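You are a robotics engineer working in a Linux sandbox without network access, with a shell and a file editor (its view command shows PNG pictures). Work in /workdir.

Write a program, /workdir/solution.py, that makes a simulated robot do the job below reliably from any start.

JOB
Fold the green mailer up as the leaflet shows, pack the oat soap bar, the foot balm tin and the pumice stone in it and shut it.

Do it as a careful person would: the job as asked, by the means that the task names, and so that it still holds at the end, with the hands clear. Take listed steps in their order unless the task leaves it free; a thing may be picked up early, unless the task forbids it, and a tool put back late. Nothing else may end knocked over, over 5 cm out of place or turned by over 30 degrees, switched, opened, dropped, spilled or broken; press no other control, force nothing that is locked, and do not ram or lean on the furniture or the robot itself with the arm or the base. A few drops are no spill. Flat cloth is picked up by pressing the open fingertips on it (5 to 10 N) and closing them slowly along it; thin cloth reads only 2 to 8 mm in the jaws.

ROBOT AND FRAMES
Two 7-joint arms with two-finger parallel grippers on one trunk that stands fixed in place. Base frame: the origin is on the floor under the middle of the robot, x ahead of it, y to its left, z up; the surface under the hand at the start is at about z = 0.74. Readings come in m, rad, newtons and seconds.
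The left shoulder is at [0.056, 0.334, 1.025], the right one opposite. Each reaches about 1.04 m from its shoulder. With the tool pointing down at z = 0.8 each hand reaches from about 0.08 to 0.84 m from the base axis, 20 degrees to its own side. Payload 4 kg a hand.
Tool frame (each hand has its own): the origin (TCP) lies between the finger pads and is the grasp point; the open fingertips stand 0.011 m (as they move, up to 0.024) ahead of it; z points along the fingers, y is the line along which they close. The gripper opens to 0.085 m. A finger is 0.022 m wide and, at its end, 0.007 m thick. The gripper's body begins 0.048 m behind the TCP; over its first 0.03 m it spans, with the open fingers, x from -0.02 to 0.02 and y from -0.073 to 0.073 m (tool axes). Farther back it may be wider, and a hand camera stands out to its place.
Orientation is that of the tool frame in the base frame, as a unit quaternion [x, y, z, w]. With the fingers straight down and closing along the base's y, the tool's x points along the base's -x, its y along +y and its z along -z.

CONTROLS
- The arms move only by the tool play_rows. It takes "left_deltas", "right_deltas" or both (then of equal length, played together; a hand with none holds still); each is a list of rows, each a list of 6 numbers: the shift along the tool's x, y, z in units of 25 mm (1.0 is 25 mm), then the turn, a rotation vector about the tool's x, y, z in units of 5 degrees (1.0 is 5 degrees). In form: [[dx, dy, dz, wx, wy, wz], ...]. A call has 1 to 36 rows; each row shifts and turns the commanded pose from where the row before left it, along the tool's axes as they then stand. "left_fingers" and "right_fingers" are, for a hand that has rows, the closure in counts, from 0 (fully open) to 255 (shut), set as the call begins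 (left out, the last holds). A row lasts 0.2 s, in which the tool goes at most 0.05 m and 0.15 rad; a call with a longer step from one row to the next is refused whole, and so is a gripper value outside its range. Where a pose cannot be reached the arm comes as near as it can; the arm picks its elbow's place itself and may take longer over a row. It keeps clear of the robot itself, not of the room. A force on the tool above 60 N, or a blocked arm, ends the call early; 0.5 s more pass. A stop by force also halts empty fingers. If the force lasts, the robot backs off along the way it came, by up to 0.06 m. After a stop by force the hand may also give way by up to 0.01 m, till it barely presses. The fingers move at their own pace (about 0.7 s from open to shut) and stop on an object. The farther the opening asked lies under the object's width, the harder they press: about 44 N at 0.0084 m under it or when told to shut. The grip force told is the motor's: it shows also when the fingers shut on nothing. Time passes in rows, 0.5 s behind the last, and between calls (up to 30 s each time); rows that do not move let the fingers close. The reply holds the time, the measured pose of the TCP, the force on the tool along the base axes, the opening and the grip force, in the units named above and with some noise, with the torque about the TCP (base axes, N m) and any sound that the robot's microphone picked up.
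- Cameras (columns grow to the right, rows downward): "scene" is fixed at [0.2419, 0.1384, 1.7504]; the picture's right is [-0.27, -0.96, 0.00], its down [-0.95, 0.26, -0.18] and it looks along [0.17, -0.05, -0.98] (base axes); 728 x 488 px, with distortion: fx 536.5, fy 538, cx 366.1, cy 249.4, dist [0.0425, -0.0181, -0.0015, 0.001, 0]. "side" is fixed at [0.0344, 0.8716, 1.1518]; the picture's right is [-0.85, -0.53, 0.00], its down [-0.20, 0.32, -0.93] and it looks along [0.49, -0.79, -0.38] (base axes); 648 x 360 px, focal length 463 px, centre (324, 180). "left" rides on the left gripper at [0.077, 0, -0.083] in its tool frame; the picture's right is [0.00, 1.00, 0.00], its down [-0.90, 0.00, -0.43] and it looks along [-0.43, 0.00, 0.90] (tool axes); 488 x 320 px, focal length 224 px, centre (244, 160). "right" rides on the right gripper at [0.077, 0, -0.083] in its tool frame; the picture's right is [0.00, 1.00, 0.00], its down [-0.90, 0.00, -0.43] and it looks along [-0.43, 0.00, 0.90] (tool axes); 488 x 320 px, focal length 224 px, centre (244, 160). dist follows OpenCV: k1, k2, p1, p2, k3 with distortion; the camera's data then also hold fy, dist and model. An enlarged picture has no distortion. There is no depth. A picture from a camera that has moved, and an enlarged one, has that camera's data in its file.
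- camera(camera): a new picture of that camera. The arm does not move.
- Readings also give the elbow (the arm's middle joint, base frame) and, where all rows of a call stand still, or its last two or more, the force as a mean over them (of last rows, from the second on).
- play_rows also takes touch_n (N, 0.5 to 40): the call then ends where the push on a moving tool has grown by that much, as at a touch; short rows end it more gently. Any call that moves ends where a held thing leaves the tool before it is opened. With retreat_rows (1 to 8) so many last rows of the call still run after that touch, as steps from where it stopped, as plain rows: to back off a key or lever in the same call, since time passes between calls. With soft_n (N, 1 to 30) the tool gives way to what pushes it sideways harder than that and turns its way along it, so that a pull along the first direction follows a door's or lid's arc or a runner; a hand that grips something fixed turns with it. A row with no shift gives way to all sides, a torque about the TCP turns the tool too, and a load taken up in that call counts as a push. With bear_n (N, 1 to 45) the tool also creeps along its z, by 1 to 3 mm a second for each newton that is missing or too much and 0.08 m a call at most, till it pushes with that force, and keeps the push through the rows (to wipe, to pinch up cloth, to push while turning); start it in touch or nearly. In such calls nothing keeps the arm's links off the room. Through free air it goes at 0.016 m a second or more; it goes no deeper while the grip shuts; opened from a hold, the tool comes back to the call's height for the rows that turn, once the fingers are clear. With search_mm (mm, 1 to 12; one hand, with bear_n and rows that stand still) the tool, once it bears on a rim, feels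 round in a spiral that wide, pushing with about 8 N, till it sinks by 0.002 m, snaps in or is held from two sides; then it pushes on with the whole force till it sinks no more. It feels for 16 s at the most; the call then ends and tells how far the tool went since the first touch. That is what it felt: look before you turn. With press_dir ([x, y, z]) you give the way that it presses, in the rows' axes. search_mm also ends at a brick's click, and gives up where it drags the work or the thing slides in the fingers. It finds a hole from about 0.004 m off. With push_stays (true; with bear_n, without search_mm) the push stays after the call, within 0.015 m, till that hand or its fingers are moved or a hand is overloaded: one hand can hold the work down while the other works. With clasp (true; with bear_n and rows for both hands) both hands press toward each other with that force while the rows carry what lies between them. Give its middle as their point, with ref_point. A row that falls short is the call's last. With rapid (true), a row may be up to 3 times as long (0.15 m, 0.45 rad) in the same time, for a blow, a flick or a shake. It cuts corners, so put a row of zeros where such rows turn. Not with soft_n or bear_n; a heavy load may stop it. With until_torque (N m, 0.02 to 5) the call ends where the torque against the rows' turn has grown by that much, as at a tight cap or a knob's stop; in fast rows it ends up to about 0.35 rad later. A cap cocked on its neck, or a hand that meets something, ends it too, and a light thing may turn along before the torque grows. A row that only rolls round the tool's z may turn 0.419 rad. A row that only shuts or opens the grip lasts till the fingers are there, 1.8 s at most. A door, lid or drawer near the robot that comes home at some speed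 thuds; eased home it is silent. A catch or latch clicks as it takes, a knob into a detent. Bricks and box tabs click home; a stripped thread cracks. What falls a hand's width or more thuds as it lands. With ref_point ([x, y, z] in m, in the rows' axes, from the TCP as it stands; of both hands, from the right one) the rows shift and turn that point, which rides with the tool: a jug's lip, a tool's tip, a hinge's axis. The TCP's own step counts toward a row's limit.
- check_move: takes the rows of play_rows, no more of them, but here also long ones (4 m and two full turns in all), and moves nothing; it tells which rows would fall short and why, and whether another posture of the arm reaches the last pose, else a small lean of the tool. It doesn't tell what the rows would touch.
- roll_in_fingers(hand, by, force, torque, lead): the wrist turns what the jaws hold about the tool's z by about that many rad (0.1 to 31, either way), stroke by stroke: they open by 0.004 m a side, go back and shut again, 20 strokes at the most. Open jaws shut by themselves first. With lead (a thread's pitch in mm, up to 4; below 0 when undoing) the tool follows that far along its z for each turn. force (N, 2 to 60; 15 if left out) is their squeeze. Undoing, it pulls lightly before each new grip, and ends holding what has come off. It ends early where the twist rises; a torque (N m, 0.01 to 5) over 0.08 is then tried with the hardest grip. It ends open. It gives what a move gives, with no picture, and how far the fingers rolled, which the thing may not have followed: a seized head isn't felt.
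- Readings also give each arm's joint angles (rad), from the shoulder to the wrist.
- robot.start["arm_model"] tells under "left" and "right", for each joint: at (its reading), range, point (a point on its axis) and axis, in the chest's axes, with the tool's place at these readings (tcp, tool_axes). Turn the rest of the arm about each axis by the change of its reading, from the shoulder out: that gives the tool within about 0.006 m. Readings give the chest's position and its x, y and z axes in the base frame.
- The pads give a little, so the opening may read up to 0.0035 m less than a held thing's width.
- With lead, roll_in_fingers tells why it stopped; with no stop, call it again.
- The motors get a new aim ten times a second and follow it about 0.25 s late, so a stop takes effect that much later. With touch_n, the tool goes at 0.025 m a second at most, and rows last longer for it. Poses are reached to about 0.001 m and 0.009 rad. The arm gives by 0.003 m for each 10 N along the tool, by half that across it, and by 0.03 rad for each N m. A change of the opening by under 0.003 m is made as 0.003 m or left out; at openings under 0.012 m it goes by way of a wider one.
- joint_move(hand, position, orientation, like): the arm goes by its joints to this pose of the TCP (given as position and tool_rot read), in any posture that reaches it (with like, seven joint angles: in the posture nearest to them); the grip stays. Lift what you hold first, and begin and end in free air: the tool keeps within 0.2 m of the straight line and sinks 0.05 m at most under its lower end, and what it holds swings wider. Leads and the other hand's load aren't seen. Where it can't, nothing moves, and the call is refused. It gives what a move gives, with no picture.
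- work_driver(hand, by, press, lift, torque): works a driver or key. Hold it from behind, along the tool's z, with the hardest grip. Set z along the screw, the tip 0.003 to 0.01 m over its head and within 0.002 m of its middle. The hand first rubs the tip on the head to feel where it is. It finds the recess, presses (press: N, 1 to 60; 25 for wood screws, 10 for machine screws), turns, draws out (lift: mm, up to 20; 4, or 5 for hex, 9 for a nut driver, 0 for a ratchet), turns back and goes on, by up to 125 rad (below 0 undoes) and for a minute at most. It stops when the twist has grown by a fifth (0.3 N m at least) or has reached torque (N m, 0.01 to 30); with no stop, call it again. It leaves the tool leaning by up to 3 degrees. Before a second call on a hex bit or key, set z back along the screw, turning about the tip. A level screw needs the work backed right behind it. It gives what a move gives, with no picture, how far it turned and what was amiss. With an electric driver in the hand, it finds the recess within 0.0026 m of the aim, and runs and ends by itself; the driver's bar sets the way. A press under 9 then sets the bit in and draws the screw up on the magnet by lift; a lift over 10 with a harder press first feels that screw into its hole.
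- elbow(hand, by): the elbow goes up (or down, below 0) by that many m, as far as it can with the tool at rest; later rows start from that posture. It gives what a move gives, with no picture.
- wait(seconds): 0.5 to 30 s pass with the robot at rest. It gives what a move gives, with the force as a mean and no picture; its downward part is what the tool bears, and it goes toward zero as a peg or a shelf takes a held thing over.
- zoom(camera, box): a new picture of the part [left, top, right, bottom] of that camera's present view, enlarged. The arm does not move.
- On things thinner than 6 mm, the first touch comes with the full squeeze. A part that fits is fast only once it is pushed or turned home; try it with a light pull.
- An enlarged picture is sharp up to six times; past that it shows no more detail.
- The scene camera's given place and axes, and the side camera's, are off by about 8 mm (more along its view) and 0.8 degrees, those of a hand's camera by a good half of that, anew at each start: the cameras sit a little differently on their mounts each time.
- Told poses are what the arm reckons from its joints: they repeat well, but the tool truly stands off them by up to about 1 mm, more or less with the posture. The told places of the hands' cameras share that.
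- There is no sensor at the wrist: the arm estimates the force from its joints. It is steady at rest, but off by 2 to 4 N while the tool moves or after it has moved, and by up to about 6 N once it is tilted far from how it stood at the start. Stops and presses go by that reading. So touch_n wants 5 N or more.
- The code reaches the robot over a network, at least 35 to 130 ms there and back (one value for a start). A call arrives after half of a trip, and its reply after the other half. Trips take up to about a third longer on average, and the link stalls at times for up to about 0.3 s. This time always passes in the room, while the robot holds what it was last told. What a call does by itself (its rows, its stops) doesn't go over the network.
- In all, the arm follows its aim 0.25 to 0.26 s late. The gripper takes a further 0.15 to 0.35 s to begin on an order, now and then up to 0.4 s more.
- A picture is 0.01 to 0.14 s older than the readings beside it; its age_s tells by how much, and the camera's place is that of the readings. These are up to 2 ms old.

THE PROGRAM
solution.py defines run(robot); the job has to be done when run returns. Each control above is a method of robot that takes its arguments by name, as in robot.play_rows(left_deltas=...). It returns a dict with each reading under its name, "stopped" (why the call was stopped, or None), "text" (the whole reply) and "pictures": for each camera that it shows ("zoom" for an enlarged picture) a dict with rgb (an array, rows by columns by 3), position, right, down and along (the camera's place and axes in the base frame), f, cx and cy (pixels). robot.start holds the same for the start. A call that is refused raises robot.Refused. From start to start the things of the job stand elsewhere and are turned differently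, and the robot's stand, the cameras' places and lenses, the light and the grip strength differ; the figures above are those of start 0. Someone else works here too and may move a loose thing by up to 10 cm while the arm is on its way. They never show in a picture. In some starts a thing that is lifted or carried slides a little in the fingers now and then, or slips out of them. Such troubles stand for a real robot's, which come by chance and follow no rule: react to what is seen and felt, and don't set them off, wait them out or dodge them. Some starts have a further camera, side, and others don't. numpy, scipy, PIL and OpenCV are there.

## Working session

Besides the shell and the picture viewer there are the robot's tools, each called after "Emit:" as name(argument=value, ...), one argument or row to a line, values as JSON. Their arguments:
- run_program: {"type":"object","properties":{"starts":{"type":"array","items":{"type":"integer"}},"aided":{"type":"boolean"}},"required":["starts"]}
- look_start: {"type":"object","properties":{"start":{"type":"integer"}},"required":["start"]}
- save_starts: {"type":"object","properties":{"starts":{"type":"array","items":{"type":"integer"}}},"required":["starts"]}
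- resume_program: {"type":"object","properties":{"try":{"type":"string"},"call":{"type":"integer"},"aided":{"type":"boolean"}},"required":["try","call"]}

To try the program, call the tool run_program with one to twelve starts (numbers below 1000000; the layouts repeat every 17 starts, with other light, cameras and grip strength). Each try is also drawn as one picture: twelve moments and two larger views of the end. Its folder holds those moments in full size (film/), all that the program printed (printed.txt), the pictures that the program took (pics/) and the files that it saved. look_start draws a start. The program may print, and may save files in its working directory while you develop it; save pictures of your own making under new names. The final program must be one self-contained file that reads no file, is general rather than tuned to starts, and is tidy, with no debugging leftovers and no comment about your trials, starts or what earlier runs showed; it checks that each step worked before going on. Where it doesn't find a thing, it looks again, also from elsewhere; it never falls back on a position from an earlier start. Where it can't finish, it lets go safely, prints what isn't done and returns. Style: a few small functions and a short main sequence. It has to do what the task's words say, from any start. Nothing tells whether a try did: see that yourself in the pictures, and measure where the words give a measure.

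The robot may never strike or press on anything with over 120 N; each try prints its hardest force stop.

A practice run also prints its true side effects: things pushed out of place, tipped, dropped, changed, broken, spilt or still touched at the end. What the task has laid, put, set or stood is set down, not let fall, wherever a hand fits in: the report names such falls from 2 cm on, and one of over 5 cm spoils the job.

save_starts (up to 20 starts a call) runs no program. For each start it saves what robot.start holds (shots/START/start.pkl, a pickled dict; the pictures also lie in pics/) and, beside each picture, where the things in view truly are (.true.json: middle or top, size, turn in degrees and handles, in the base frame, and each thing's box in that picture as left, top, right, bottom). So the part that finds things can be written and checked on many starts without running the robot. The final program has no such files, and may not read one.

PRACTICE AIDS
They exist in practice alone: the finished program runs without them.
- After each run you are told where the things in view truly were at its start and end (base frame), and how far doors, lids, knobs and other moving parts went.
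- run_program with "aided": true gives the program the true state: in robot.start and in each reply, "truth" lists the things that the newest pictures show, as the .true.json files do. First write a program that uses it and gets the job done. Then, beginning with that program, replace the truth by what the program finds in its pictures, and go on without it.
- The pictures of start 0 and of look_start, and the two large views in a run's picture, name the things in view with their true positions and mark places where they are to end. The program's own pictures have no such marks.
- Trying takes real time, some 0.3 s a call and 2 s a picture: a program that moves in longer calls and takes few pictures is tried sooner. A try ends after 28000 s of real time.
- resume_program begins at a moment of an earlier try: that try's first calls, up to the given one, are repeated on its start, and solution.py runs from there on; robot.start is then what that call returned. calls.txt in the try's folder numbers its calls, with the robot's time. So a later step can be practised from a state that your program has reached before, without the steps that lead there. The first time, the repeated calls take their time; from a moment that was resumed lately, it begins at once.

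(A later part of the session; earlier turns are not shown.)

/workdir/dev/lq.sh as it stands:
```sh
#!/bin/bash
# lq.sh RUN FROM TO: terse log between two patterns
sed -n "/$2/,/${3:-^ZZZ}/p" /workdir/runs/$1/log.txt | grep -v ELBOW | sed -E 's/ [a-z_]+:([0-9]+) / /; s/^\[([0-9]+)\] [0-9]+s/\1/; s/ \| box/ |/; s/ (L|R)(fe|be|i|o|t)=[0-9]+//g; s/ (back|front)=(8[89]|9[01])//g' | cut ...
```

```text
truly, parts that move: green mailer left inner wall turns from 90 (shut) to 0 (open) degrees: 0 at the start, 0 to 0.1 on the way, 0.1 at the end; green mailer left wall top turns from 90 (shut) to 0 (open) degrees: 0 at the start, 0 to 0.2 on the way, 0.2 at the end; green mailer left outer wall turns from 90 (shut) to 0 (open) degrees: -0 at the start, -0 to 0.5 on the way, 0.4 at the end; green mailer left back ear turns from 90 (shut) to 0 (open) degrees: 0 at the start, 0 to 0 on the way, 0 at the end; green mailer left front ear turns from 90 (shut) to 0 (open) degrees: -0 at the start, -0 to -0 on the way, 0 at the end; green mailer left lid wing turns from 90 (shut) to 0 (open) degrees: 0 at the start, 0 to 0 on the way, 0 at the end; green mailer right lid wing turns from 90 (shut) to 0 (open) degrees: 0 at the start, 0 to 0 on the way, 0 at the end; green mailer back wall turns from 90 (shut) to 0 (open) degrees: -0 at the start, -0 to 8.7 on the way, 0.1 at the end
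Stopped: the mailer is not seen as it should be. Not done: raise back, raise front, fold right ears, fold left ears, stand walls, roll left wall, roll right wall, finish box, hold lid, pack, bend tuck, fold wings, tuck in, shut lid

start 104: the program ran to its end; ended at 461 s after 325 calls; force stops 0; side effects: none; picture: runs/041_start104/film.png
truly, at the start (base frame, m): green mailer middle [0.327, 0.173, 0.741], turned -98.0 degrees; oat soap bar middle [0.364, -0.155, 0.755], turned -71.0 degrees; green mailer inside top [0.331, 0.172, 0.743], turned -98.0 degrees; foot balm tin middle [0.437, -0.129, 0.754], turned -71.0 degrees; pumice stone middle [0.511, -0.103, 0.755], turned -71.0 degrees; gift tray middle [0.437, -0.129, 0.746], turned -71.0 degrees; green mailer left lid wing middle [0.504, 0.248, 0.741], turned to 0.0 degrees (shut 90.0, open 0.0); green mailer left back ear middle [0.423, 0.269, 0.741], turned to 0.0 degrees (shut 90.0, open 0.0); green mailer lid middle [0.49, 0.15, 0.741], turned to -0.0 degrees (shut 90.0, open 0.0); green mailer left wall top middle [0.348, 0.321, 0.741], turned to 0.0 degrees (shut 90.0, open 0.0); green mailer left outer wall middle [0.343, 0.289, 0.741], turned to -0.0 degrees (shut 90.0, open 0.0); green mailer left inner wall middle [0.352, 0.353, 0.741], turned to 0.0 degrees (shut 90.0, open 0.0); green mailer back wall middle [0.41, 0.161, 0.741], turned to -0.0 degrees (shut 90.0, open 0.0); green mailer tuck flap middle [0.567, 0.14, 0.741], turned to -0.0 degrees (shut 90.0, open 0.0); green mailer right lid wing middle [0.477, 0.053, 0.741], turned to 0.0 degrees (shut 90.0, open 0.0); green mailer left front ear middle [0.261, 0.292, 0.741], turned to -0.0 degrees (shut 90.0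, open 0.0)
truly, at the end (base frame, m): green mailer middle [0.45, 0.223, 0.741], turned -84.0 degrees; oat soap bar middle [0.457, 0.174, 0.754], turned 5.0 degrees; green mailer inside top [0.454, 0.223, 0.743], turned -84.0 degrees; foot balm tin middle [0.431, 0.222, 0.754], turned -65.0 degrees; pumice stone middle [0.446, 0.272, 0.754], turned 7.0 degrees; green mailer right wall top middle [0.459, 0.138, 0.799], turned to 90.8 degrees (shut 90.0, open 0.0); green mailer lid middle [0.451, 0.223, 0.798], turned to 90.8 degrees (shut 90.0, open 0.0); green mailer front wall middle [0.396, 0.217, 0.77], turned to 89.2 degrees (shut 90.0, open 0.0); green mailer tuck flap middle [0.399, 0.218, 0.77], turned to 88.7 degrees (shut 90.0, open 0.0); green mailer right front ear middle [0.429, 0.135, 0.769], turned to 89.5 degrees (shut 90.0, open 0.0); green mailer right lid wing middle [0.459, 0.146, 0.776], turned to 88.9 degrees (shut 90.0, open 0.0); green mailer right inner wall middle [0.459, 0.142, 0.771], turned to 88.5 degrees (shut 90.0, open 0.0); green mailer right outer wall middle [0.459, 0.135, 0.771], turned to 89.5 degrees (shut 90.0, open 0.0); green mailer left wall top middle [0.442, 0.308, 0.799], turned to 91.6 degrees (shut 90.0, open 0.0); green mailer right back ear middle [0.489, 0.141, 0.769], turned to 89.5 degrees (shut 90.0, open 0.0); green mailer left outer wall middle [0.442, 0.311, 0.771], turned to 89.5 degrees (shut 90.0, open 0.0)
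truly, parts that move: green mailer left lid wing turns from 90 (shut) to 0 (open) degrees: 0 at the start, -0.6 to 155 on the way, 92.2 at the end; green mailer left back ear turns from 90 (shut) to 0 (open) degrees: 0 at the start, 0 to 162.3 on the way, 89.5 at the end; green mailer lid turns from 90 (shut) to 0 (open) degrees: -0 at the start, -0.7 to 90.8 on the way, 90.8 at the end; green mailer left wall top turns from 90 (shut) to 0 (open) degrees: 0 at the start, 0 to 99.1 on the way, 91.6 at the end; green mailer left outer wall turns from 90 (shut) to 0 (open) degrees: -0 at the start, -0 to 90.4 on the way, 89.5 at the end; green mailer left inner wall turns from 90 (shut) to 0 (open) degrees: 0 at the start, 0 to 109.6 on the way, 87.7 at the end; green mailer back wall turns from 90 (shut) to 0 (open) degrees: -0 at the start, -0 to 91.3 on the way, 91.2 at the end; green mailer tuck flap turns from 90 (shut) to 0 (open) degrees: -0 at the start, -1.5 to 120.9 on the way, 88.7 at the end
The mailer is folded, packed and shut.

start 105: the program ran to its end; ended at 451 s after 313 calls; force stops 0; side effects: none; picture: runs/041_start105/film.png
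truly, at the start (base frame, m): green mailer middle [0.559, 0.158, 0.741], turned -29.0 degrees; oat soap bar middle [0.543, -0.148, 0.755], turned -120.0 degrees; green mailer inside top [0.561, 0.161, 0.743], turned -29.0 degrees; foot balm tin middle [0.61, -0.187, 0.754], turned -120.0 degrees; pumice stone middle [0.678, -0.226, 0.755], turned -120.0 degrees; green mailer left outer wall middle [0.456, 0.215, 0.741], turned to -0.0 degrees (shut 90.0, open 0.0); green mailer front wall middle [0.519, 0.085, 0.741], turned to 0.0 degrees (shut 90.0, open 0.0); green mailer left front ear middle [0.425, 0.139, 0.741], turned to -0.0 degrees (shut 90.0, open 0.0); green mailer left wall top middle [0.428, 0.23, 0.741], turned to -0.0 degrees (shut 90.0, open 0.0); green mailer back wall middle [0.6, 0.231, 0.741], turned to -0.0 degrees (shut 90.0, open 0.0); green mailer left back ear middle [0.504, 0.282, 0.741], turned to 0.0 degrees (shut 90.0, open 0.0); green mailer left inner wall middle [0.4, 0.246, 0.741], turned to 0.0 degrees (shut 90.0, open 0.0); green mailer right outer wall middle [0.662, 0.101, 0.741], turned to -0.0 degrees (shut 90.0, open 0.0); green mailer left lid wing middle [0.553, 0.35, 0.741], turned to 0.0 degrees (shut 90.0, open 0.0); gift tray middle [0.61, -0.187, 0.746], turned -120.0 degrees; green mailer lid middle [0.639, 0.302, 0.741], turned to -0.0 degrees (shut 90.0, open 0.0)
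truly, at the end (base frame, m): green mailer middle [0.531, 0.156, 0.741], turned -98.0 degrees; oat soap bar middle [0.533, 0.099, 0.754], turned -9.0 degrees; green mailer inside top [0.535, 0.155, 0.743], turned -98.0 degrees; foot balm tin middle [0.515, 0.159, 0.754], turned -131.0 degrees; pumice stone middle [0.539, 0.2, 0.754], turned -7.0 degrees; green mailer left lid wing middle [0.588, 0.247, 0.852], turned to 0.3 degrees (shut 90.0, open 0.0); green mailer left wall top middle [0.543, 0.24, 0.8], turned to 83.4 degrees (shut 90.0, open 0.0); green mailer tuck flap middle [0.542, 0.155, 0.912], turned to 56.7 degrees (shut 90.0, open 0.0); green mailer right lid wing middle [0.562, 0.053, 0.852], turned to 0.0 degrees (shut 90.0, open 0.0); green mailer left outer wall middle [0.543, 0.244, 0.771], turned to 89.5 degrees (shut 90.0, open 0.0); green mailer left inner wall middle [0.542, 0.237, 0.772], turned to 95.9 degrees (shut 90.0, open 0.0); green mailer left front ear middle [0.512, 0.244, 0.769], turned to 89.5 degrees (shut 90.0, open 0.0); green mailer left back ear middle [0.573, 0.236, 0.769], turned to 89.5 degrees (shut 90.0, open 0.0); green mailer lid middle [0.575, 0.15, 0.851], turned to 11.4 degrees (shut 90.0, open 0.0); green mailer right wall top middle [0.52, 0.072, 0.8], turned to 80.3 degrees (shut 90.0, open 0.0); green mailer front wall middle [0.478, 0.163, 0.77], turned to 89.4 degrees (shut 90.0, open 0.0)
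truly, parts that move: green mailer left outer wall turns from 90 (shut) to 0 (open) degrees: -0 at the start, -0 to 90.4 on the way, 89.5 at the end; green mailer front wall turns from 90 (shut) to 0 (open) degrees: 0 at the start, 0 to 92.3 on the way, 89.4 at the end; green mailer left front ear turns from 90 (shut) to 0 (open) degrees: -0 at the start, -0 to 164.3 on the way, 89.5 at the end; green mailer left wall top turns from 90 (shut) to 0 (open) degrees: -0 at the start, -0 to 86.9 on the way, 83.4 at the end; green mailer back wall turns from 90 (shut) to 0 (open) degrees: -0 at the start, -0 to 89.7 on the way, 89.7 at the end; green mailer left back ear turns from 90 (shut) to 0 (open) degrees: 0 at the start, 0 to 162.6 on the way, 89.5 at the end; green mailer left inner wall turns from 90 (shut) to 0 (open) degrees: 0 at the start, 0 to 109.3 on the way, 95.9 at the end; green mailer right outer wall turns from 90 (shut) to 0 (open) degrees: -0 at the start, -0 to 90.7 on the way, 89.6 at the end
Stopped: the tuck flap is not in the fingers. Not done: fold wings, tuck in, shut lid

start 106: the program ran to its end; ended at 479 s after 326 calls; force stops 0; side effects: none; picture: runs/041_start106/film.png
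truly, at the start (base frame, m): green mailer middle [0.497, 0.214, 0.741], turned -51.0 degrees; oat soap bar middle [0.52, -0.063, 0.755], turned 79.0 degrees; green mailer inside top [0.501, 0.216, 0.743], turned -51.0 degrees; foot balm tin middle [0.443, -0.048, 0.754], turned 79.0 degrees; pumice stone middle [0.367, -0.032, 0.755], turned 79.0 degrees; gift tray middle [0.443, -0.048, 0.746], turned 79.0 degrees; green mailer left back ear middle [0.492, 0.349, 0.741], turned to 0.0 degrees (shut 90.0, open 0.0); green mailer left outer wall middle [0.423, 0.304, 0.741], turned to -0.0 degrees (shut 90.0, open 0.0); green mailer left wall top middle [0.402, 0.329, 0.741], turned to 0.0 degrees (shut 90.0, open 0.0); green mailer left lid wing middle [0.563, 0.394, 0.741], turned to 0.0 degrees (shut 90.0, open 0.0); green mailer back wall middle [0.562, 0.266, 0.741], turned to -0.0 degrees (shut 90.0, open 0.0); green mailer left inner wall middle [0.382, 0.354, 0.741], turned to 0.0 degrees (shut 90.0, open 0.0); green mailer lid middle [0.625, 0.318, 0.741], turned to -0.0 degrees (shut 90.0, open 0.0); green mailer left front ear middle [0.365, 0.246, 0.741], turned to -0.0 degrees (shut 90.0, open 0.0); green mailer right front ear middle [0.503, 0.078, 0.741], turned to -0.0 degrees (shut 90.0, open 0.0); green mailer front wall middle [0.434, 0.161, 0.741], turned to 0.0 degrees (shut 90.0, open 0.0)
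truly, at the end (base frame, m): green mailer middle [0.47, 0.214, 0.741], turned -86.0 degrees; oat soap bar middle [0.476, 0.163, 0.754], turned -177.0 degrees; green mailer inside top [0.474, 0.214, 0.743], turned -86.0 degrees; foot balm tin middle [0.454, 0.213, 0.754], turned 82.0 degrees; pumice stone middle [0.471, 0.261, 0.754], turned -176.0 degrees; green mailer right wall top middle [0.476, 0.128, 0.799], turned to 91.5 degrees (shut 90.0, open 0.0); green mailer lid middle [0.471, 0.214, 0.799], turned to 89.3 degrees (shut 90.0, open 0.0); green mailer tuck flap middle [0.419, 0.21, 0.773], turned to 90.3 degrees (shut 90.0, open 0.0); green mailer front wall middle [0.416, 0.21, 0.77], turned to 89.2 degrees (shut 90.0, open 0.0); green mailer right lid wing middle [0.475, 0.136, 0.778], turned to 88.9 degrees (shut 90.0, open 0.0); green mailer right front ear middle [0.445, 0.127, 0.769], turned to 89.5 degrees (shut 90.0, open 0.0); green mailer right inner wall middle [0.475, 0.132, 0.771], turned to 87.8 degrees (shut 90.0, open 0.0); green mailer right outer wall middle [0.476, 0.125, 0.771], turned to 89.5 degrees (shut 90.0, open 0.0); green mailer left wall top middle [0.465, 0.299, 0.799], turned to 93.1 degrees (shut 90.0, open 0.0); green mailer right back ear middle [0.505, 0.13, 0.769], turned to 89.5 degrees (shut 90.0, open 0.0); green mailer left outer wall middle [0.465, 0.302, 0.771], turned to 89.5 degrees (shut 90.0, open 0.0)
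truly, parts that move: green mailer left back ear turns from 90 (shut) to 0 (open) degrees: 0 at the start, 0 to 164.6 on the way, 89.5 at the end; green mailer left outer wall turns from 90 (shut) to 0 (open) degrees: -0 at the start, -0 to 90.4 on the way, 89.5 at the end; green mailer left wall top turns from 90 (shut) to 0 (open) degrees: 0 at the start, -0.2 to 99.1 on the way, 93.1 at the end; green mailer left lid wing turns from 90 (shut) to 0 (open) degrees: 0 at the start, -0.4 to 148.1 on the way, 88.9 at the end; green mailer back wall turns from 90 (shut) to 0 (open) degrees: -0 at the start, -0 to 91.3 on the way, 91.3 at the end; green mailer left inner wall turns from 90 (shut) to 0 (open) degrees: 0 at the start, 0 to 103.1 on the way, 86.2 at the end; green mailer lid turns from 90 (shut) to 0 (open) degrees: -0 at the start, -0.5 to 89.3 on the way, 89.3 at the end; green mailer left front ear turns from 90 (shut) to 0 (open) degrees: -0 at the start, -0 to 162.9 on the way, 89.5 at the end
The mailer is folded, packed and shut.

start 107: the program ran to its end; ended at 476 s after 323 calls; force stops 0; side effects: none; picture: runs/041_start107/film.png
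truly, at the start (base frame, m): green mailer middle [0.368, 0.102, 0.741], turned -68.0 degrees; oat soap bar middle [0.313, -0.208, 0.755], turned -98.0 degrees; green mailer inside top [0.372, 0.103, 0.743], turned -68.0 degrees; foot balm tin middle [0.391, -0.218, 0.754], turned -98.0 degrees; pumice stone middle [0.468, -0.228, 0.755], turned -98.0 degrees; green mailer right lid wing middle [0.558, 0.073, 0.741], turned to 0.0 degrees (shut 90.0, open 0.0); green mailer lid middle [0.52, 0.164, 0.741], turned to -0.0 degrees (shut 90.0, open 0.0); green mailer back wall middle [0.445, 0.133, 0.741], turned to -0.0 degrees (shut 90.0, open 0.0); green mailer right back ear middle [0.485, 0.032, 0.741], turned to 0.0 degrees (shut 90.0, open 0.0); green mailer tuck flap middle [0.592, 0.193, 0.741], turned to -0.0 degrees (shut 90.0, open 0.0); green mailer left lid wing middle [0.484, 0.255, 0.741], turned to 0.0 degrees (shut 90.0, open 0.0); green mailer right outer wall middle [0.412, -0.007, 0.741], turned to -0.0 degrees (shut 90.0, open 0.0); green mailer left back ear middle [0.403, 0.233, 0.741], turned to 0.0 degrees (shut 90.0, open 0.0); green mailer right wall top middle [0.425, -0.037, 0.741], turned to 0.0 degrees (shut 90.0, open 0.0); green mailer right inner wall middle [0.437, -0.067, 0.741], turned to 0.0 degrees (shut 90.0, open 0.0); green mailer left outer wall middle [0.324, 0.21, 0.741], turned to -0.0 degrees (shut 90.0, open 0.0)
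truly, at the end (base frame, m): green mailer middle [0.443, 0.216, 0.741], turned -86.0 degrees; oat soap bar middle [0.45, 0.164, 0.754], turned 4.0 degrees; green mailer inside top [0.447, 0.216, 0.743], turned -86.0 degrees; foot balm tin middle [0.424, 0.213, 0.754], turned -94.0 degrees; pumice stone middle [0.44, 0.263, 0.754], turned 4.0 degrees; green mailer right wall top middle [0.449, 0.131, 0.799], turned to 92.5 degrees (shut 90.0, open 0.0); green mailer lid middle [0.443, 0.216, 0.798], turned to 90.5 degrees (shut 90.0, open 0.0); green mailer tuck flap middle [0.391, 0.212, 0.771], turned to 89.1 degrees (shut 90.0, open 0.0); green mailer front wall middle [0.389, 0.212, 0.77], turned to 89.3 degrees (shut 90.0, open 0.0); green mailer right front ear middle [0.418, 0.129, 0.769], turned to 89.5 degrees (shut 90.0, open 0.0); green mailer right lid wing middle [0.449, 0.139, 0.777], turned to 88.9 degrees (shut 90.0, open 0.0); green mailer right inner wall middle [0.449, 0.135, 0.771], turned to 86.8 degrees (shut 90.0, open 0.0); green mailer right outer wall middle [0.449, 0.128, 0.771], turned to 89.5 degrees (shut 90.0, open 0.0); green mailer left wall top middle [0.437, 0.301, 0.799], turned to 93.1 degrees (shut 90.0, open 0.0); green mailer right back ear middle [0.478, 0.133, 0.769], turned to 89.5 degrees (shut 90.0, open 0.0); green mailer left outer wall middle [0.436, 0.304, 0.771], turned to 89.5 degrees (shut 90.0, open 0.0)
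truly, parts that move: green mailer right lid wing turns from 90 (shut) to 0 (open) degrees: 0 at the start, 0 to 129.1 on the way, 88.9 at the end; green mailer lid turns from 90 (shut) to 0 (open) degrees: -0 at the start, -1.1 to 90.5 on the way, 90.5 at the end; green mailer back wall turns from 90 (shut) to 0 (open) degrees: -0 at the start, -0 to 91.3 on the way, 91.3 at the end; green mailer right back ear turns from 90 (shut) to 0 (open) degrees: 0 at the start, 0 to 161.2 on the way, 89.5 at the end; green mailer tuck flap turns from 90 (shut) to 0 (open) degrees: -0 at the start, -0.9 to 121.2 on the way, 89.1 at the end; green mailer left lid wing turns from 90 (shut) to 0 (open) degrees: 0 at the start, -0.4 to 149.3 on the way, 88.9 at the end; green mailer right outer wall turns from 90 (shut) to 0 (open) degrees: -0 at the start, -0 to 90.5 on the way, 89.5 at the end; green mailer left back ear turns from 90 (shut) to 0 (open) degrees: 0 at the start, 0 to 165 on the way, 89.5 at the end
The mailer is folded, packed and shut.

start 108: the program ran to its end; ended at 509 s after 346 calls; force stops 0; side effects: none; picture: runs/041_start108/film.png
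truly, at the start (base frame, m): green mailer middle [0.388, 0.148, 0.741], turned -100.0 degrees; oat soap bar middle [0.516, -0.154, 0.755], turned 95.0 degrees; green mailer inside top [0.392, 0.147, 0.743], turned -100.0 degrees; foot balm tin middle [0.438, -0.16, 0.754], turned 95.0 degrees; pumice stone middle [0.36, -0.166, 0.755], turned 95.0 degrees; gift tray middle [0.438, -0.16, 0.746], turned 95.0 degrees; green mailer left back ear middle [0.488, 0.24, 0.741], turned to 0.0 degrees (shut 90.0, open 0.0); green mailer left lid wing middle [0.568, 0.215, 0.741], turned to 0.0 degrees (shut 90.0, open 0.0); green mailer back wall middle [0.47, 0.133, 0.741], turned to -0.0 degrees (shut 90.0, open 0.0); green mailer lid middle [0.55, 0.118, 0.741], turned to -0.0 degrees (shut 90.0, open 0.0); green mailer left outer wall middle [0.409, 0.264, 0.741], turned to -0.0 degrees (shut 90.0, open 0.0); green mailer left wall top middle [0.415, 0.295, 0.741], turned to 0.0 degrees (shut 90.0, open 0.0); green mailer left inner wall middle [0.421, 0.327, 0.741], turned to 0.0 degrees (shut 90.0, open 0.0); green mailer tuck flap middle [0.626, 0.104, 0.741], turned to -0.0 degrees (shut 90.0, open 0.0); green mailer right lid wing middle [0.533, 0.022, 0.741], turned to 0.0 degrees (shut 90.0, open 0.0); green mailer left front ear middle [0.327, 0.27, 0.741], turned to -0.0 degrees (shut 90.0, open 0.0)
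truly, at the end (base frame, m): green mailer middle [0.455, 0.225, 0.741], turned -82.0 degrees; oat soap bar middle [0.465, 0.174, 0.754], turned -173.0 degrees; green mailer inside top [0.459, 0.226, 0.743], turned -82.0 degrees; foot balm tin middle [0.44, 0.229, 0.754], turned 74.0 degrees; pumice stone middle [0.454, 0.276, 0.754], turned -174.0 degrees; green mailer right wall top middle [0.467, 0.141, 0.799], turned to 92.5 degrees (shut 90.0, open 0.0); green mailer lid middle [0.456, 0.225, 0.799], turned to 89.9 degrees (shut 90.0, open 0.0); green mailer tuck flap middle [0.404, 0.218, 0.772], turned to 89.7 degrees (shut 90.0, open 0.0); green mailer front wall middle [0.402, 0.218, 0.77], turned to 89.3 degrees (shut 90.0, open 0.0); green mailer right lid wing middle [0.466, 0.149, 0.777], turned to 88.9 degrees (shut 90.0, open 0.0); green mailer right front ear middle [0.436, 0.137, 0.769], turned to 89.5 degrees (shut 90.0, open 0.0); green mailer right inner wall middle [0.466, 0.145, 0.771], turned to 86.8 degrees (shut 90.0, open 0.0); green mailer right outer wall middle [0.467, 0.138, 0.771], turned to 89.5 degrees (shut 90.0, open 0.0); green mailer left wall top middle [0.444, 0.31, 0.799], turned to 92.6 degrees (shut 90.0, open 0.0); green mailer right back ear middle [0.496, 0.145, 0.769], turned to 89.5 degrees (shut 90.0, open 0.0); green mailer left outer wall middle [0.443, 0.313, 0.771], turned to 89.5 degrees (shut 90.0, open 0.0)
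truly, parts that move: green mailer left back ear turns from 90 (shut) to 0 (open) degrees: 0 at the start, 0 to 162.7 on the way, 89.5 at the end; green mailer left lid wing turns from 90 (shut) to 0 (open) degrees: 0 at the start, -1 to 158.4 on the way, 94.4 at the end; green mailer back wall turns from 90 (shut) to 0 (open) degrees: -0 at the start, -0 to 91.3 on the way, 91.1 at the end; green mailer lid turns from 90 (shut) to 0 (open) degrees: -0 at the start, -0 to 89.9 on the way, 89.9 at the end; green mailer left outer wall turns from 90 (shut) to 0 (open) degrees: -0 at the start, -0 to 90.4 on the way, 89.5 at the end; green mailer left wall top turns from 90 (shut) to 0 (open) degrees: 0 at the start, 0 to 99.4 on the way, 92.6 at the end; green mailer left inner wall turns from 90 (shut) to 0 (open) degrees: 0 at the start, 0 to 107.8 on the way, 86.7 at the end; green mailer tuck flap turns from 90 (shut) to 0 (open) degrees: -0 at the start, -3.9 to 115.5 on the way, 89.7 at the end
The mailer is folded, packed and shut.

start 109: the program ran to its end; ended at 448 s after 307 calls; force stops 0; side effects: none; picture: runs/041_start109/film.png
truly, at the start (base frame, m): green mailer middle [0.377, 0.326, 0.741], turned -72.0 degrees; oat soap bar middle [0.405, -0.039, 0.755], turned -89.0 degrees; green mailer inside top [0.381, 0.327, 0.743], turned -72.0 degrees; foot balm tin middle [0.483, -0.038, 0.754], turned -89.0 degrees; pumice stone middle [0.561, -0.037, 0.755], turned -89.0 degrees; green mailer lid middle [0.534, 0.377, 0.741], turned to -0.0 degrees (shut 90.0, open 0.0); green mailer back wall middle [0.456, 0.352, 0.741], turned to -0.0 degrees (shut 90.0, open 0.0); green mailer left lid wing middle [0.504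, 0.471, 0.741], turned to 0.0 degrees (shut 90.0, open 0.0); green mailer left back ear middle [0.421, 0.455, 0.741], turned to 0.0 degrees (shut 90.0, open 0.0); green mailer tuck flap middle [0.607, 0.401, 0.741], turned to -0.0 degrees (shut 90.0, open 0.0); green mailer right lid wing middle [0.565, 0.284, 0.741], turned to 0.0 degrees (shut 90.0, open 0.0); green mailer right back ear middle [0.489, 0.248, 0.741], turned to 0.0 degrees (shut 90.0, open 0.0); green mailer left outer wall middle [0.341, 0.438, 0.741], turned to -0.0 degrees (shut 90.0, open 0.0); green mailer left wall top middle [0.331, 0.468, 0.741], turned to 0.0 degrees (shut 90.0, open 0.0); green mailer right outer wall middle [0.414, 0.214, 0.741], turned to -0.0 degrees (shut 90.0, open 0.0); green mailer left inner wall middle [0.321, 0.498, 0.741], turned to 0.0 degrees (shut 90.0, open 0.0)
truly, at the end (base frame, m): green mailer middle [0.496, 0.229, 0.741], turned -84.0 degrees; oat soap bar middle [0.506, 0.176, 0.754], turned 7.0 degrees; green mailer inside top [0.5, 0.229, 0.743], turned -84.0 degrees; foot balm tin middle [0.485, 0.228, 0.754], turned -83.0 degrees; pumice stone middle [0.496, 0.275, 0.754], turned 6.0 degrees; green mailer right wall top middle [0.505, 0.144, 0.799], turned to 92.7 degrees (shut 90.0, open 0.0); green mailer lid middle [0.496, 0.229, 0.798], turned to 90.8 degrees (shut 90.0, open 0.0); green mailer front wall middle [0.442, 0.223, 0.77], turned to 89.3 degrees (shut 90.0, open 0.0); green mailer tuck flap middle [0.445, 0.223, 0.77], turned to 88.8 degrees (shut 90.0, open 0.0); green mailer right front ear middle [0.475, 0.141, 0.769], turned to 89.5 degrees (shut 90.0, open 0.0); green mailer right lid wing middle [0.505, 0.152, 0.777],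 turned to 88.9 degrees (shut 90.0, open 0.0); green mailer right inner wall middle [0.505, 0.148, 0.771], turned to 86.6 degrees (shut 90.0, open 0.0); green mailer right outer wall middle [0.506, 0.141, 0.771], turned to 89.5 degrees (shut 90.0, open 0.0); green mailer left wall top middle [0.486, 0.313, 0.8], turned to 90.4 degrees (shut 90.0, open 0.0); green mailer right back ear middle [0.535, 0.147, 0.769], turned to 89.5 degrees (shut 90.0, open 0.0); green mailer left outer wall middle [0.486, 0.317, 0.771], turned to 89.5 degrees (shut 90.0, open 0.0)
truly, parts that move: green mailer lid turns from 90 (shut) to 0 (open) degrees: -0 at the start, -0 to 90.8 on the way, 90.8 at the end; green mailer back wall turns from 90 (shut) to 0 (open) degrees: -0 at the start, -0 to 91.3 on the way, 91.3 at the end; green mailer left lid wing turns from 90 (shut) to 0 (open) degrees: 0 at the start, -0.5 to 154.9 on the way, 92.1 at the end; green mailer left back ear turns from 90 (shut) to 0 (open) degrees: 0 at the start, 0 to 161.1 on the way, 89.5 at the end; green mailer tuck flap turns from 90 (shut) to 0 (open) degrees: -0 at the start, -1 to 113.8 on the way, 88.8 at the end; green mailer right lid wing turns from 90 (shut) to 0 (open) degrees: 0 at the start, 0 to 126.4 on the way, 88.9 at the end; green mailer right back ear turns from 90 (shut) to 0 (open) degrees: 0 at the start, 0 to 159.3 on the way, 89.5 at the end; green mailer left outer wall turns from 90 (shut) to 0 (open) degrees: -0 at the start, -0 to 90.4 on the way, 89.5 at the end
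The mailer is folded, packed and shut.

start 110: the program ran to its end; ended at 456 s after 312 calls; force stops 0; side effects: none; picture: runs/041_start110/film.png
truly, at the start (base frame, m): green mailer middle [0.476, 0.163, 0.741], turned -70.0 degrees; oat soap bar middle [0.563, -0.139, 0.755], turned 87.0 degrees; green mailer inside top [0.479, 0.164, 0.743], turned -70.0 degrees; foot balm tin middle [0.485, -0.135, 0.754], turned 87.0 degrees; pumice stone middle [0.407, -0.132, 0.755], turned 87.0 degrees; gift tray middle [0.485, -0.135, 0.746], turned 87.0 degrees; green mailer left outer wall middle [0.436, 0.274, 0.741], turned to -0.0 degrees (shut 90.0, open 0.0); green mailer left back ear middle [0.515, 0.293, 0.741], turned to 0.0 degrees (shut 90.0, open 0.0); green mailer left wall top middle [0.425, 0.304, 0.741], turned to 0.0 degrees (shut 90.0, open 0.0); green mailer left inner wall middle [0.414, 0.334, 0.741], turned to 0.0 degrees (shut 90.0, open 0.0); green mailer back wall middle [0.554, 0.191, 0.741], turned to -0.0 degrees (shut 90.0, open 0.0); green mailer right inner wall middle [0.538, -0.008, 0.741], turned to 0.0 degrees (shut 90.0, open 0.0); green mailer left front ear middle [0.362, 0.237, 0.741], turned to -0.0 degrees (shut 90.0, open 0.0); green mailer left lid wing middle [0.597, 0.312, 0.741], turned to 0.0 degrees (shut 90.0, open 0.0); green mailer front wall middle [0.398, 0.135, 0.741], turned to 0.0 degrees (shut 90.0, open 0.0); green mailer right wall top middle [0.527, 0.022, 0.741], turned to 0.0 degrees (shut 90.0, open 0.0)
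truly, at the end (base frame, m): green mailer middle [0.474, 0.216, 0.741], turned -87.0 degrees; oat soap bar middle [0.48, 0.163, 0.754], turned -178.0 degrees; green mailer inside top [0.478, 0.217, 0.743], turned -87.0 degrees; foot balm tin middle [0.459, 0.216, 0.754], turned 90.0 degrees; pumice stone middle [0.472, 0.264, 0.754], turned -177.0 degrees; green mailer right wall top middle [0.478, 0.131, 0.799], turned to 93.0 degrees (shut 90.0, open 0.0); green mailer lid middle [0.474, 0.216, 0.798], turned to 90.9 degrees (shut 90.0, open 0.0); green mailer front wall middle [0.419, 0.214, 0.77], turned to 89.2 degrees (shut 90.0, open 0.0); green mailer tuck flap middle [0.422, 0.214, 0.77], turned to 88.7 degrees (shut 90.0, open 0.0); green mailer right front ear middle [0.447, 0.13, 0.769], turned to 89.5 degrees (shut 90.0, open 0.0); green mailer right lid wing middle [0.478, 0.139, 0.776], turned to 88.9 degrees (shut 90.0, open 0.0); green mailer right inner wall middle [0.478, 0.135, 0.771], turned to 86.3 degrees (shut 90.0, open 0.0); green mailer right outer wall middle [0.478, 0.128, 0.771], turned to 89.5 degrees (shut 90.0, open 0.0); green mailer left wall top middle [0.47, 0.302, 0.799], turned to 92.7 degrees (shut 90.0, open 0.0); green mailer right back ear middle [0.508, 0.133, 0.769], turned to 89.5 degrees (shut 90.0, open 0.0); green mailer left outer wall middle [0.469, 0.305, 0.771], turned to 89.5 degrees (shut 90.0, open 0.0)
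truly, parts that move: green mailer left outer wall turns from 90 (shut) to 0 (open) degrees: -0 at the start, -0 to 90.4 on the way, 89.5 at the end; green mailer left back ear turns from 90 (shut) to 0 (open) degrees: 0 at the start, 0 to 159.3 on the way, 89.5 at the end; green mailer left wall top turns from 90 (shut) to 0 (open) degrees: 0 at the start, 0 to 99.1 on the way, 92.7 at the end; green mailer left inner wall turns from 90 (shut) to 0 (open) degrees: 0 at the start, 0 to 100.7 on the way, 86.6 at the end; green mailer back wall turns from 90 (shut) to 0 (open) degrees: -0 at the start, -0 to 91.3 on the way, 91.3 at the end; green mailer right inner wall turns from 90 (shut) to 0 (open) degrees: 0 at the start, 0 to 106.6 on the way, 86.3 at the end; green mailer left front ear turns from 90 (shut) to 0 (open) degrees: -0 at the start, -0 to 163.7 on the way, 89.5 at the end; green mailer left lid wing turns from 90 (shut) to 0 (open) degrees: 0 at the start, -0.3 to 155.1 on the way, 92.2 at the end
The mailer is folded, packed and shut.
```

View /workdir/runs/041_start103/film.png

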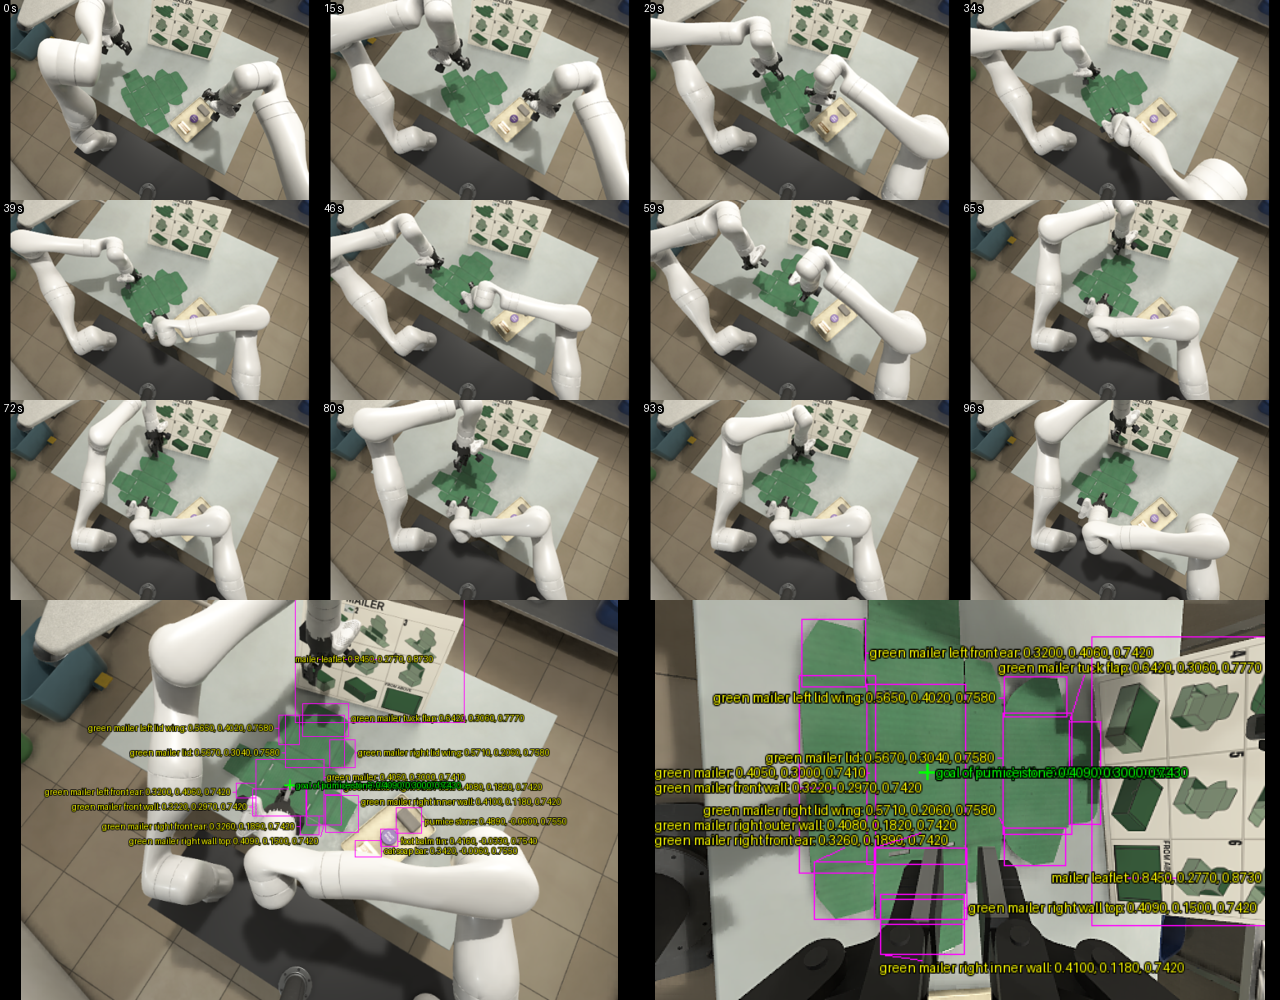

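```bash
cd /workdir; cp solution.py dev/sol041.py; tail -32 runs/041_start103/calls.txt | cut -c1-200; ls runs/041_start103/pics | tail -12
```

```text
27 46.8 s camera
28 48.1 s play_rows
29 50.3 s play_rows
30 51.5 s play_rows
31 51.5 s camera
32 51.6 s camera
33 55.6 s joint_move
34 58.5 s joint_move
35 61.1 s play_rows
36 62.9 s elbow
37 64.7 s elbow
38 64.7 s camera
39 64.8 s camera
40 65.8 s play_rows
41 67.0 s play_rows
42 67.0 s camera
43 67.1 s camera
44 71.7 s play_rows
45 79.6 s play_rows
46 81.5 s play_rows
47 83.6 s play_rows
48 83.7 s camera
49 83.8 s camera
50 86.6 s play_rows
51 86.6 s camera
52 86.7 s camera
53 87.8 s play_rows
54 88.9 s play_rows
55 89.0 s camera
56 89.0 s camera
57 93.1 s play_rows
58 95.9 s play_rows
059_left.json
059_left.png
060_right.json
060_right.png
063_left.json
063_left.png
064_right.json
064_right.png
067_left.json
067_left.png
068_right.json
068_right.png
```

```bash
cd /workdir; python3 dev/mk.py dev
```

```text
(no output)
```

Emit:
run_program(
  starts=[103,105],
  aided=true,
)

```text
start 103: the program ran to its end; ended at 481 s after 313 calls; force stops 0; side effects: none; picture: runs/042_start103/film.png
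truly, at the start (base frame, m): green mailer middle [0.368, 0.275, 0.741], turned -120.0 degrees; oat soap bar middle [0.339, -0.006, 0.755], turned -109.0 degrees; green mailer inside top [0.372, 0.273, 0.743], turned -120.0 degrees; foot balm tin middle [0.413, -0.032, 0.754], turned -109.0 degrees; pumice stone middle [0.486, -0.058, 0.755], turned -109.0 degrees; green mailer left inner wall middle [0.459, 0.432, 0.741], turned to 0.0 degrees (shut 90.0, open 0.0); green mailer left wall top middle [0.443, 0.405, 0.741], turned to 0.0 degrees (shut 90.0, open 0.0); green mailer left outer wall middle [0.427, 0.377, 0.741], turned to -0.0 degrees (shut 90.0, open 0.0); green mailer left back ear middle [0.493, 0.328, 0.741], turned to 0.0 degrees (shut 90.0, open 0.0); gift tray middle [0.413, -0.032, 0.746], turned -109.0 degrees; green mailer left front ear middle [0.352, 0.41, 0.741], turned to -0.0 degrees (shut 90.0, open 0.0); green mailer left lid wing middle [0.56, 0.277, 0.741], turned to 0.0 degrees (shut 90.0, open 0.0); green mailer right lid wing middle [0.462, 0.107, 0.741], turned to 0.0 degrees (shut 90.0, open 0.0); green mailer back wall middle [0.44, 0.233, 0.741], turned to -0.0 degrees (shut 90.0, open 0.0); green mailer front wall middle [0.297, 0.317, 0.741], turned to 0.0 degrees (shut 90.0, open 0.0); green mailer right back ear middle [0.384, 0.14, 0.741], turned to 0.0 degrees (shut 90.0, open 0.0)
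truly, at the end (base frame, m): green mailer middle [0.497, 0.226, 0.741], turned -83.0 degrees; oat soap bar middle [0.51, 0.176, 0.754], turned 11.0 degrees; green mailer inside top [0.501, 0.227, 0.743], turned -83.0 degrees; foot balm tin middle [0.49, 0.228, 0.754], turned -104.0 degrees; pumice stone middle [0.497, 0.274, 0.754], turned 7.0 degrees; green mailer right wall top middle [0.508, 0.142, 0.799], turned to 92.7 degrees (shut 90.0, open 0.0); green mailer lid middle [0.498, 0.226, 0.799], turned to 89.1 degrees (shut 90.0, open 0.0); green mailer tuck flap middle [0.446, 0.22, 0.774], turned to 90.4 degrees (shut 90.0, open 0.0); green mailer front wall middle [0.443, 0.22, 0.77], turned to 89.2 degrees (shut 90.0, open 0.0); green mailer right lid wing middle [0.507, 0.149, 0.778], turned to 88.9 degrees (shut 90.0, open 0.0); green mailer right front ear middle [0.477, 0.138, 0.769], turned to 89.5 degrees (shut 90.0, open 0.0); green mailer right inner wall middle [0.507, 0.145, 0.771], turned to 86.5 degrees (shut 90.0, open 0.0); green mailer right outer wall middle [0.508, 0.138, 0.771], turned to 89.5 degrees (shut 90.0, open 0.0); green mailer left wall top middle [0.487, 0.311, 0.8], turned to 89.9 degrees (shut 90.0, open 0.0); green mailer right back ear middle [0.537, 0.145, 0.769], turned to 89.5 degrees (shut 90.0, open 0.0); green mailer left lid wing middle [0.488, 0.303, 0.778], turned to 90.3 degrees (shut 90.0, open 0.0)
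truly, parts that move: green mailer left inner wall turns from 90 (shut) to 0 (open) degrees: 0 at the start, 0 to 108.4 on the way, 89.4 at the end; green mailer left wall top turns from 90 (shut) to 0 (open) degrees: 0 at the start, 0 to 99.1 on the way, 89.9 at the end; green mailer left outer wall turns from 90 (shut) to 0 (open) degrees: -0 at the start, -0 to 90.4 on the way, 89.5 at the end; green mailer left back ear turns from 90 (shut) to 0 (open) degrees: 0 at the start, 0 to 162.4 on the way, 89.5 at the end; green mailer left front ear turns from 90 (shut) to 0 (open) degrees: -0 at the start, -0 to 161.7 on the way, 89.5 at the end; green mailer left lid wing turns from 90 (shut) to 0 (open) degrees: 0 at the start, -0.5 to 153.4 on the way, 90.3 at the end; green mailer right lid wing turns from 90 (shut) to 0 (open) degrees: 0 at the start, 0 to 135.2 on the way, 88.9 at the end; green mailer back wall turns from 90 (shut) to 0 (open) degrees: -0 at the start, -0 to 91.3 on the way, 91.1 at the end
DONE

start 105: the program ran to its end; ended at 282 s after 210 calls; force stops 0; side effects: gift mailer lid is still touched; gift mailer left dust is still touched; picture: runs/042_start105/film.png
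truly, at the start (base frame, m): green mailer middle [0.559, 0.158, 0.741], turned -29.0 degrees; oat soap bar middle [0.543, -0.148, 0.755], turned -120.0 degrees; green mailer inside top [0.561, 0.161, 0.743], turned -29.0 degrees; foot balm tin middle [0.61, -0.187, 0.754], turned -120.0 degrees; pumice stone middle [0.678, -0.226, 0.755], turned -120.0 degrees; green mailer left outer wall middle [0.456, 0.215, 0.741], turned to -0.0 degrees (shut 90.0, open 0.0); green mailer front wall middle [0.519, 0.085, 0.741], turned to 0.0 degrees (shut 90.0, open 0.0); green mailer left front ear middle [0.425, 0.139, 0.741], turned to -0.0 degrees (shut 90.0, open 0.0); green mailer left wall top middle [0.428, 0.23, 0.741], turned to -0.0 degrees (shut 90.0, open 0.0); green mailer back wall middle [0.6, 0.231, 0.741], turned to -0.0 degrees (shut 90.0, open 0.0); green mailer left back ear middle [0.504, 0.282, 0.741], turned to 0.0 degrees (shut 90.0, open 0.0); green mailer left inner wall middle [0.4, 0.246, 0.741], turned to 0.0 degrees (shut 90.0, open 0.0); green mailer right outer wall middle [0.662, 0.101, 0.741], turned to -0.0 degrees (shut 90.0, open 0.0); green mailer left lid wing middle [0.553, 0.35, 0.741], turned to 0.0 degrees (shut 90.0, open 0.0); gift tray middle [0.61, -0.187, 0.746], turned -120.0 degrees; green mailer lid middle [0.639, 0.302, 0.741], turned to -0.0 degrees (shut 90.0, open 0.0)
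truly, at the end (base frame, m): green mailer middle [0.512, 0.209, 0.748], turned -89.0 degrees; oat soap bar middle [0.543, -0.148, 0.755], turned -120.0 degrees; green mailer inside top [0.517, 0.209, 0.749], turned -89.0 degrees; foot balm tin middle [0.61, -0.187, 0.754], turned -120.0 degrees; pumice stone middle [0.678, -0.226, 0.755], turned -120.0 degrees; green mailer left lid wing middle [0.573, 0.308, 0.852], turned to -0.3 degrees (shut 90.0, open 0.0); green mailer lid middle [0.574, 0.21, 0.851], turned to 8.2 degrees (shut 90.0, open 0.0); green mailer tuck flap middle [0.574, 0.21, 0.929], turned to 1.2 degrees (shut 90.0, open 0.0); green mailer left wall top middle [0.519, 0.294, 0.806], turned to 86.9 degrees (shut 90.0, open 0.0); green mailer left back ear middle [0.545, 0.295, 0.772], turned to 89.5 degrees (shut 90.0, open 0.0); green mailer left inner wall middle [0.515, 0.29, 0.778], turned to 92.4 degrees (shut 90.0, open 0.0); green mailer left outer wall middle [0.515, 0.298, 0.777], turned to 89.5 degrees (shut 90.0, open 0.0); green mailer back wall middle [0.57, 0.21, 0.77], turned to 89.2 degrees (shut 90.0, open 0.0); green mailer front wall middle [0.462, 0.208, 0.784], turned to 89.2 degrees (shut 90.0, open 0.0); green mailer left front ear middle [0.484, 0.294, 0.78], turned to 89.5 degrees (shut 90.0, open 0.0); green mailer right lid wing middle [0.576, 0.112, 0.852], turned to 0.0 degrees (shut 90.0, open 0.0)
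truly, parts that move: green mailer left outer wall turns from 90 (shut) to 0 (open) degrees: -0 at the start, -0 to 90.4 on the way, 89.5 at the end; green mailer front wall turns from 90 (shut) to 0 (open) degrees: 0 at the start, 0 to 89.2 on the way, 89.2 at the end; green mailer left front ear turns from 90 (shut) to 0 (open) degrees: -0 at the start, -0 to 165.2 on the way, 89.5 at the end; green mailer left wall top turns from 90 (shut) to 0 (open) degrees: -0 at the start, -0 to 88.1 on the way, 86.9 at the end; green mailer back wall turns from 90 (shut) to 0 (open) degrees: -0 at the start, -0 to 89.2 on the way, 89.2 at the end; green mailer left back ear turns from 90 (shut) to 0 (open) degrees: 0 at the start, 0 to 168.7 on the way, 89.5 at the end; green mailer left inner wall turns from 90 (shut) to 0 (open) degrees: 0 at the start, 0 to 109.7 on the way, 92.4 at the end; green mailer right outer wall turns from 90 (shut) to 0 (open) degrees: -0 at the start, -0 to 90.5 on the way, 89.6 at the end
FAILED in pack at call 210: the mailer is not seen as it should be
```

```bash
cd /workdir; W=210 dev/lq.sh 042_start105 '== finish_box' | cut -c1-210; echo; W=170 dev/lq.sh 042_start103 '== raise_back' '== raise_front'
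```

```text
== finish_box
185 |l [-87,-6,18] F[2,0,0] g9/4 |r [84,-5,15] F[1,-1,-2] g9/3 | 520,219,-87 front=82
186 |l [-87,-5,18] F[2,-1,1] g9/3 |r [84,-5,15] F[-1,-2,0] g9/3 | 520,212,-90 front=82
187 |l [-87,-5,18] F[1,0,1] g22/0 |r [84,-5,16] F[0,-2,0] g22/0 | 520,211,-89 front=82
188 |l [-87,-26,93] F[1,1,-1] g22/0 |r [84,-25,91] F[1,0,0] g22/0 | 520,211,-89
   LOOK[190] err 0.7,0.1,-0.5 q0.82 0.2s lid=-9/9 tuck=5/1
191 |r [84,0,66] F[0,0,0] g0/17 | 520,211,-89
192 |r [83,0,64] F[3,-3,12] g0/12 | 520,211,-89
193 |r [82,0,63] F[3,-4,16] g0/13 | 520,211,-89
194 |r [82,0,63] F[5,-4,20] g0/13 | 520,211,-89
195 |r [82,0,63] F[5,-5,25] g0/12 | 520,211,-89
    > heard: click, click
196 |r [84,0,100] F[0,-1,1] g0/17 | 520,210,-89
197 |l [-84,0,66] F[1,-1,-1] g0/17 | 520,210,-89
198 |l [-83,0,63] F[0,-5,22] g0/12 | 520,210,-89
    > heard: click, click
199 |l [-83,0,63] F[-1,-5,26] g0/12 | 520,210,-89
200 |l [-84,-1,100] F[1,-1,1] g0/17 | 520,209,-89 lid=9
== hold_lid
201 |l [-153,55,126] F[0,2,1] g50/0 | 520,209,-89 lid=9 tuck=1
   LOOK[204] err 0.8,0.3,-0.0 q0.95 0.2s lid=-5/9 tuck=5/1
205 |l [-64,54,127] F[-1,2,0] g50/0 | 520,209,-89 lid=9 tuck=1
206 |l [-61,54,127] F[-1,2,2] g3/18 | 512,209,-89 TILT7 lid=8 tuck=1
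== pack
207 |r [82,-6,100] F[2,1,-1] g0/18 | 512,209,-89 TILT7 lid=8 tuck=1
208 |r [-30,10,125] F[0,-1,0] g0/17 | 512,209,-89 TILT7 lid=8 tuck=1
   LOOK[210] err 0.9,8.3,-0.0 q0.95 1.7s lid=-5/8 tuck=5/1
FAILED in pack at call 210: the mailer is not seen as it should be

== raise_back
33 |l [-150,0,200] F[0,-3,-2] g0/32 | 410,299,-89 
34 |r [150,0,199] F[1,-2,0] g0/33 | 410,299,-89 
35 |l [-36,254,72] F[-1,0,-2] g50/0 |r [19,-43,60] F[0,0,2] g0/33 | 410,299,-89 
   LOOK[39] err -2.1,0.5,-0.2 q0.96 0.1s 
40 |l [-36,255,12] F[-1,1,-1] g50/0 |r [20,-42,12] F[0,-1,2] g0/33 | 410,299,-89 
41 |l [-36,255,2] F[-2,0,3] g50/0 |r [19,-42,7] F[4,-2,16] g0/33 | 410,300,-89 
   LOOK[43] err -0.6,1.1,-0.2 q0.85 0.1s 
44 |l [-33,234,64] F[0,2,0] g50/1 | 408,301,-89 back=9 lid=8 tuck=2
45 |l [-34,57,197] F[1,-1,3] g50/0 | 408,301,-88 back=72 front=1 lid=13 tuck=2
46 |l [-34,138,230] F[-3,0,0] g50/0 | 408,301,-88 back=51 front=1 lid=11 tuck=2
47 |l [-30,151,278] F[-1,-1,-1] g50/0 | 408,301,-88 back=51 front=1 tuck=2
   LOOK[49] err -1.8,-0.1,-0.6 q0.94 0.3s back=51/51 lid=10/11 tuck=2/2
== raise_front
```

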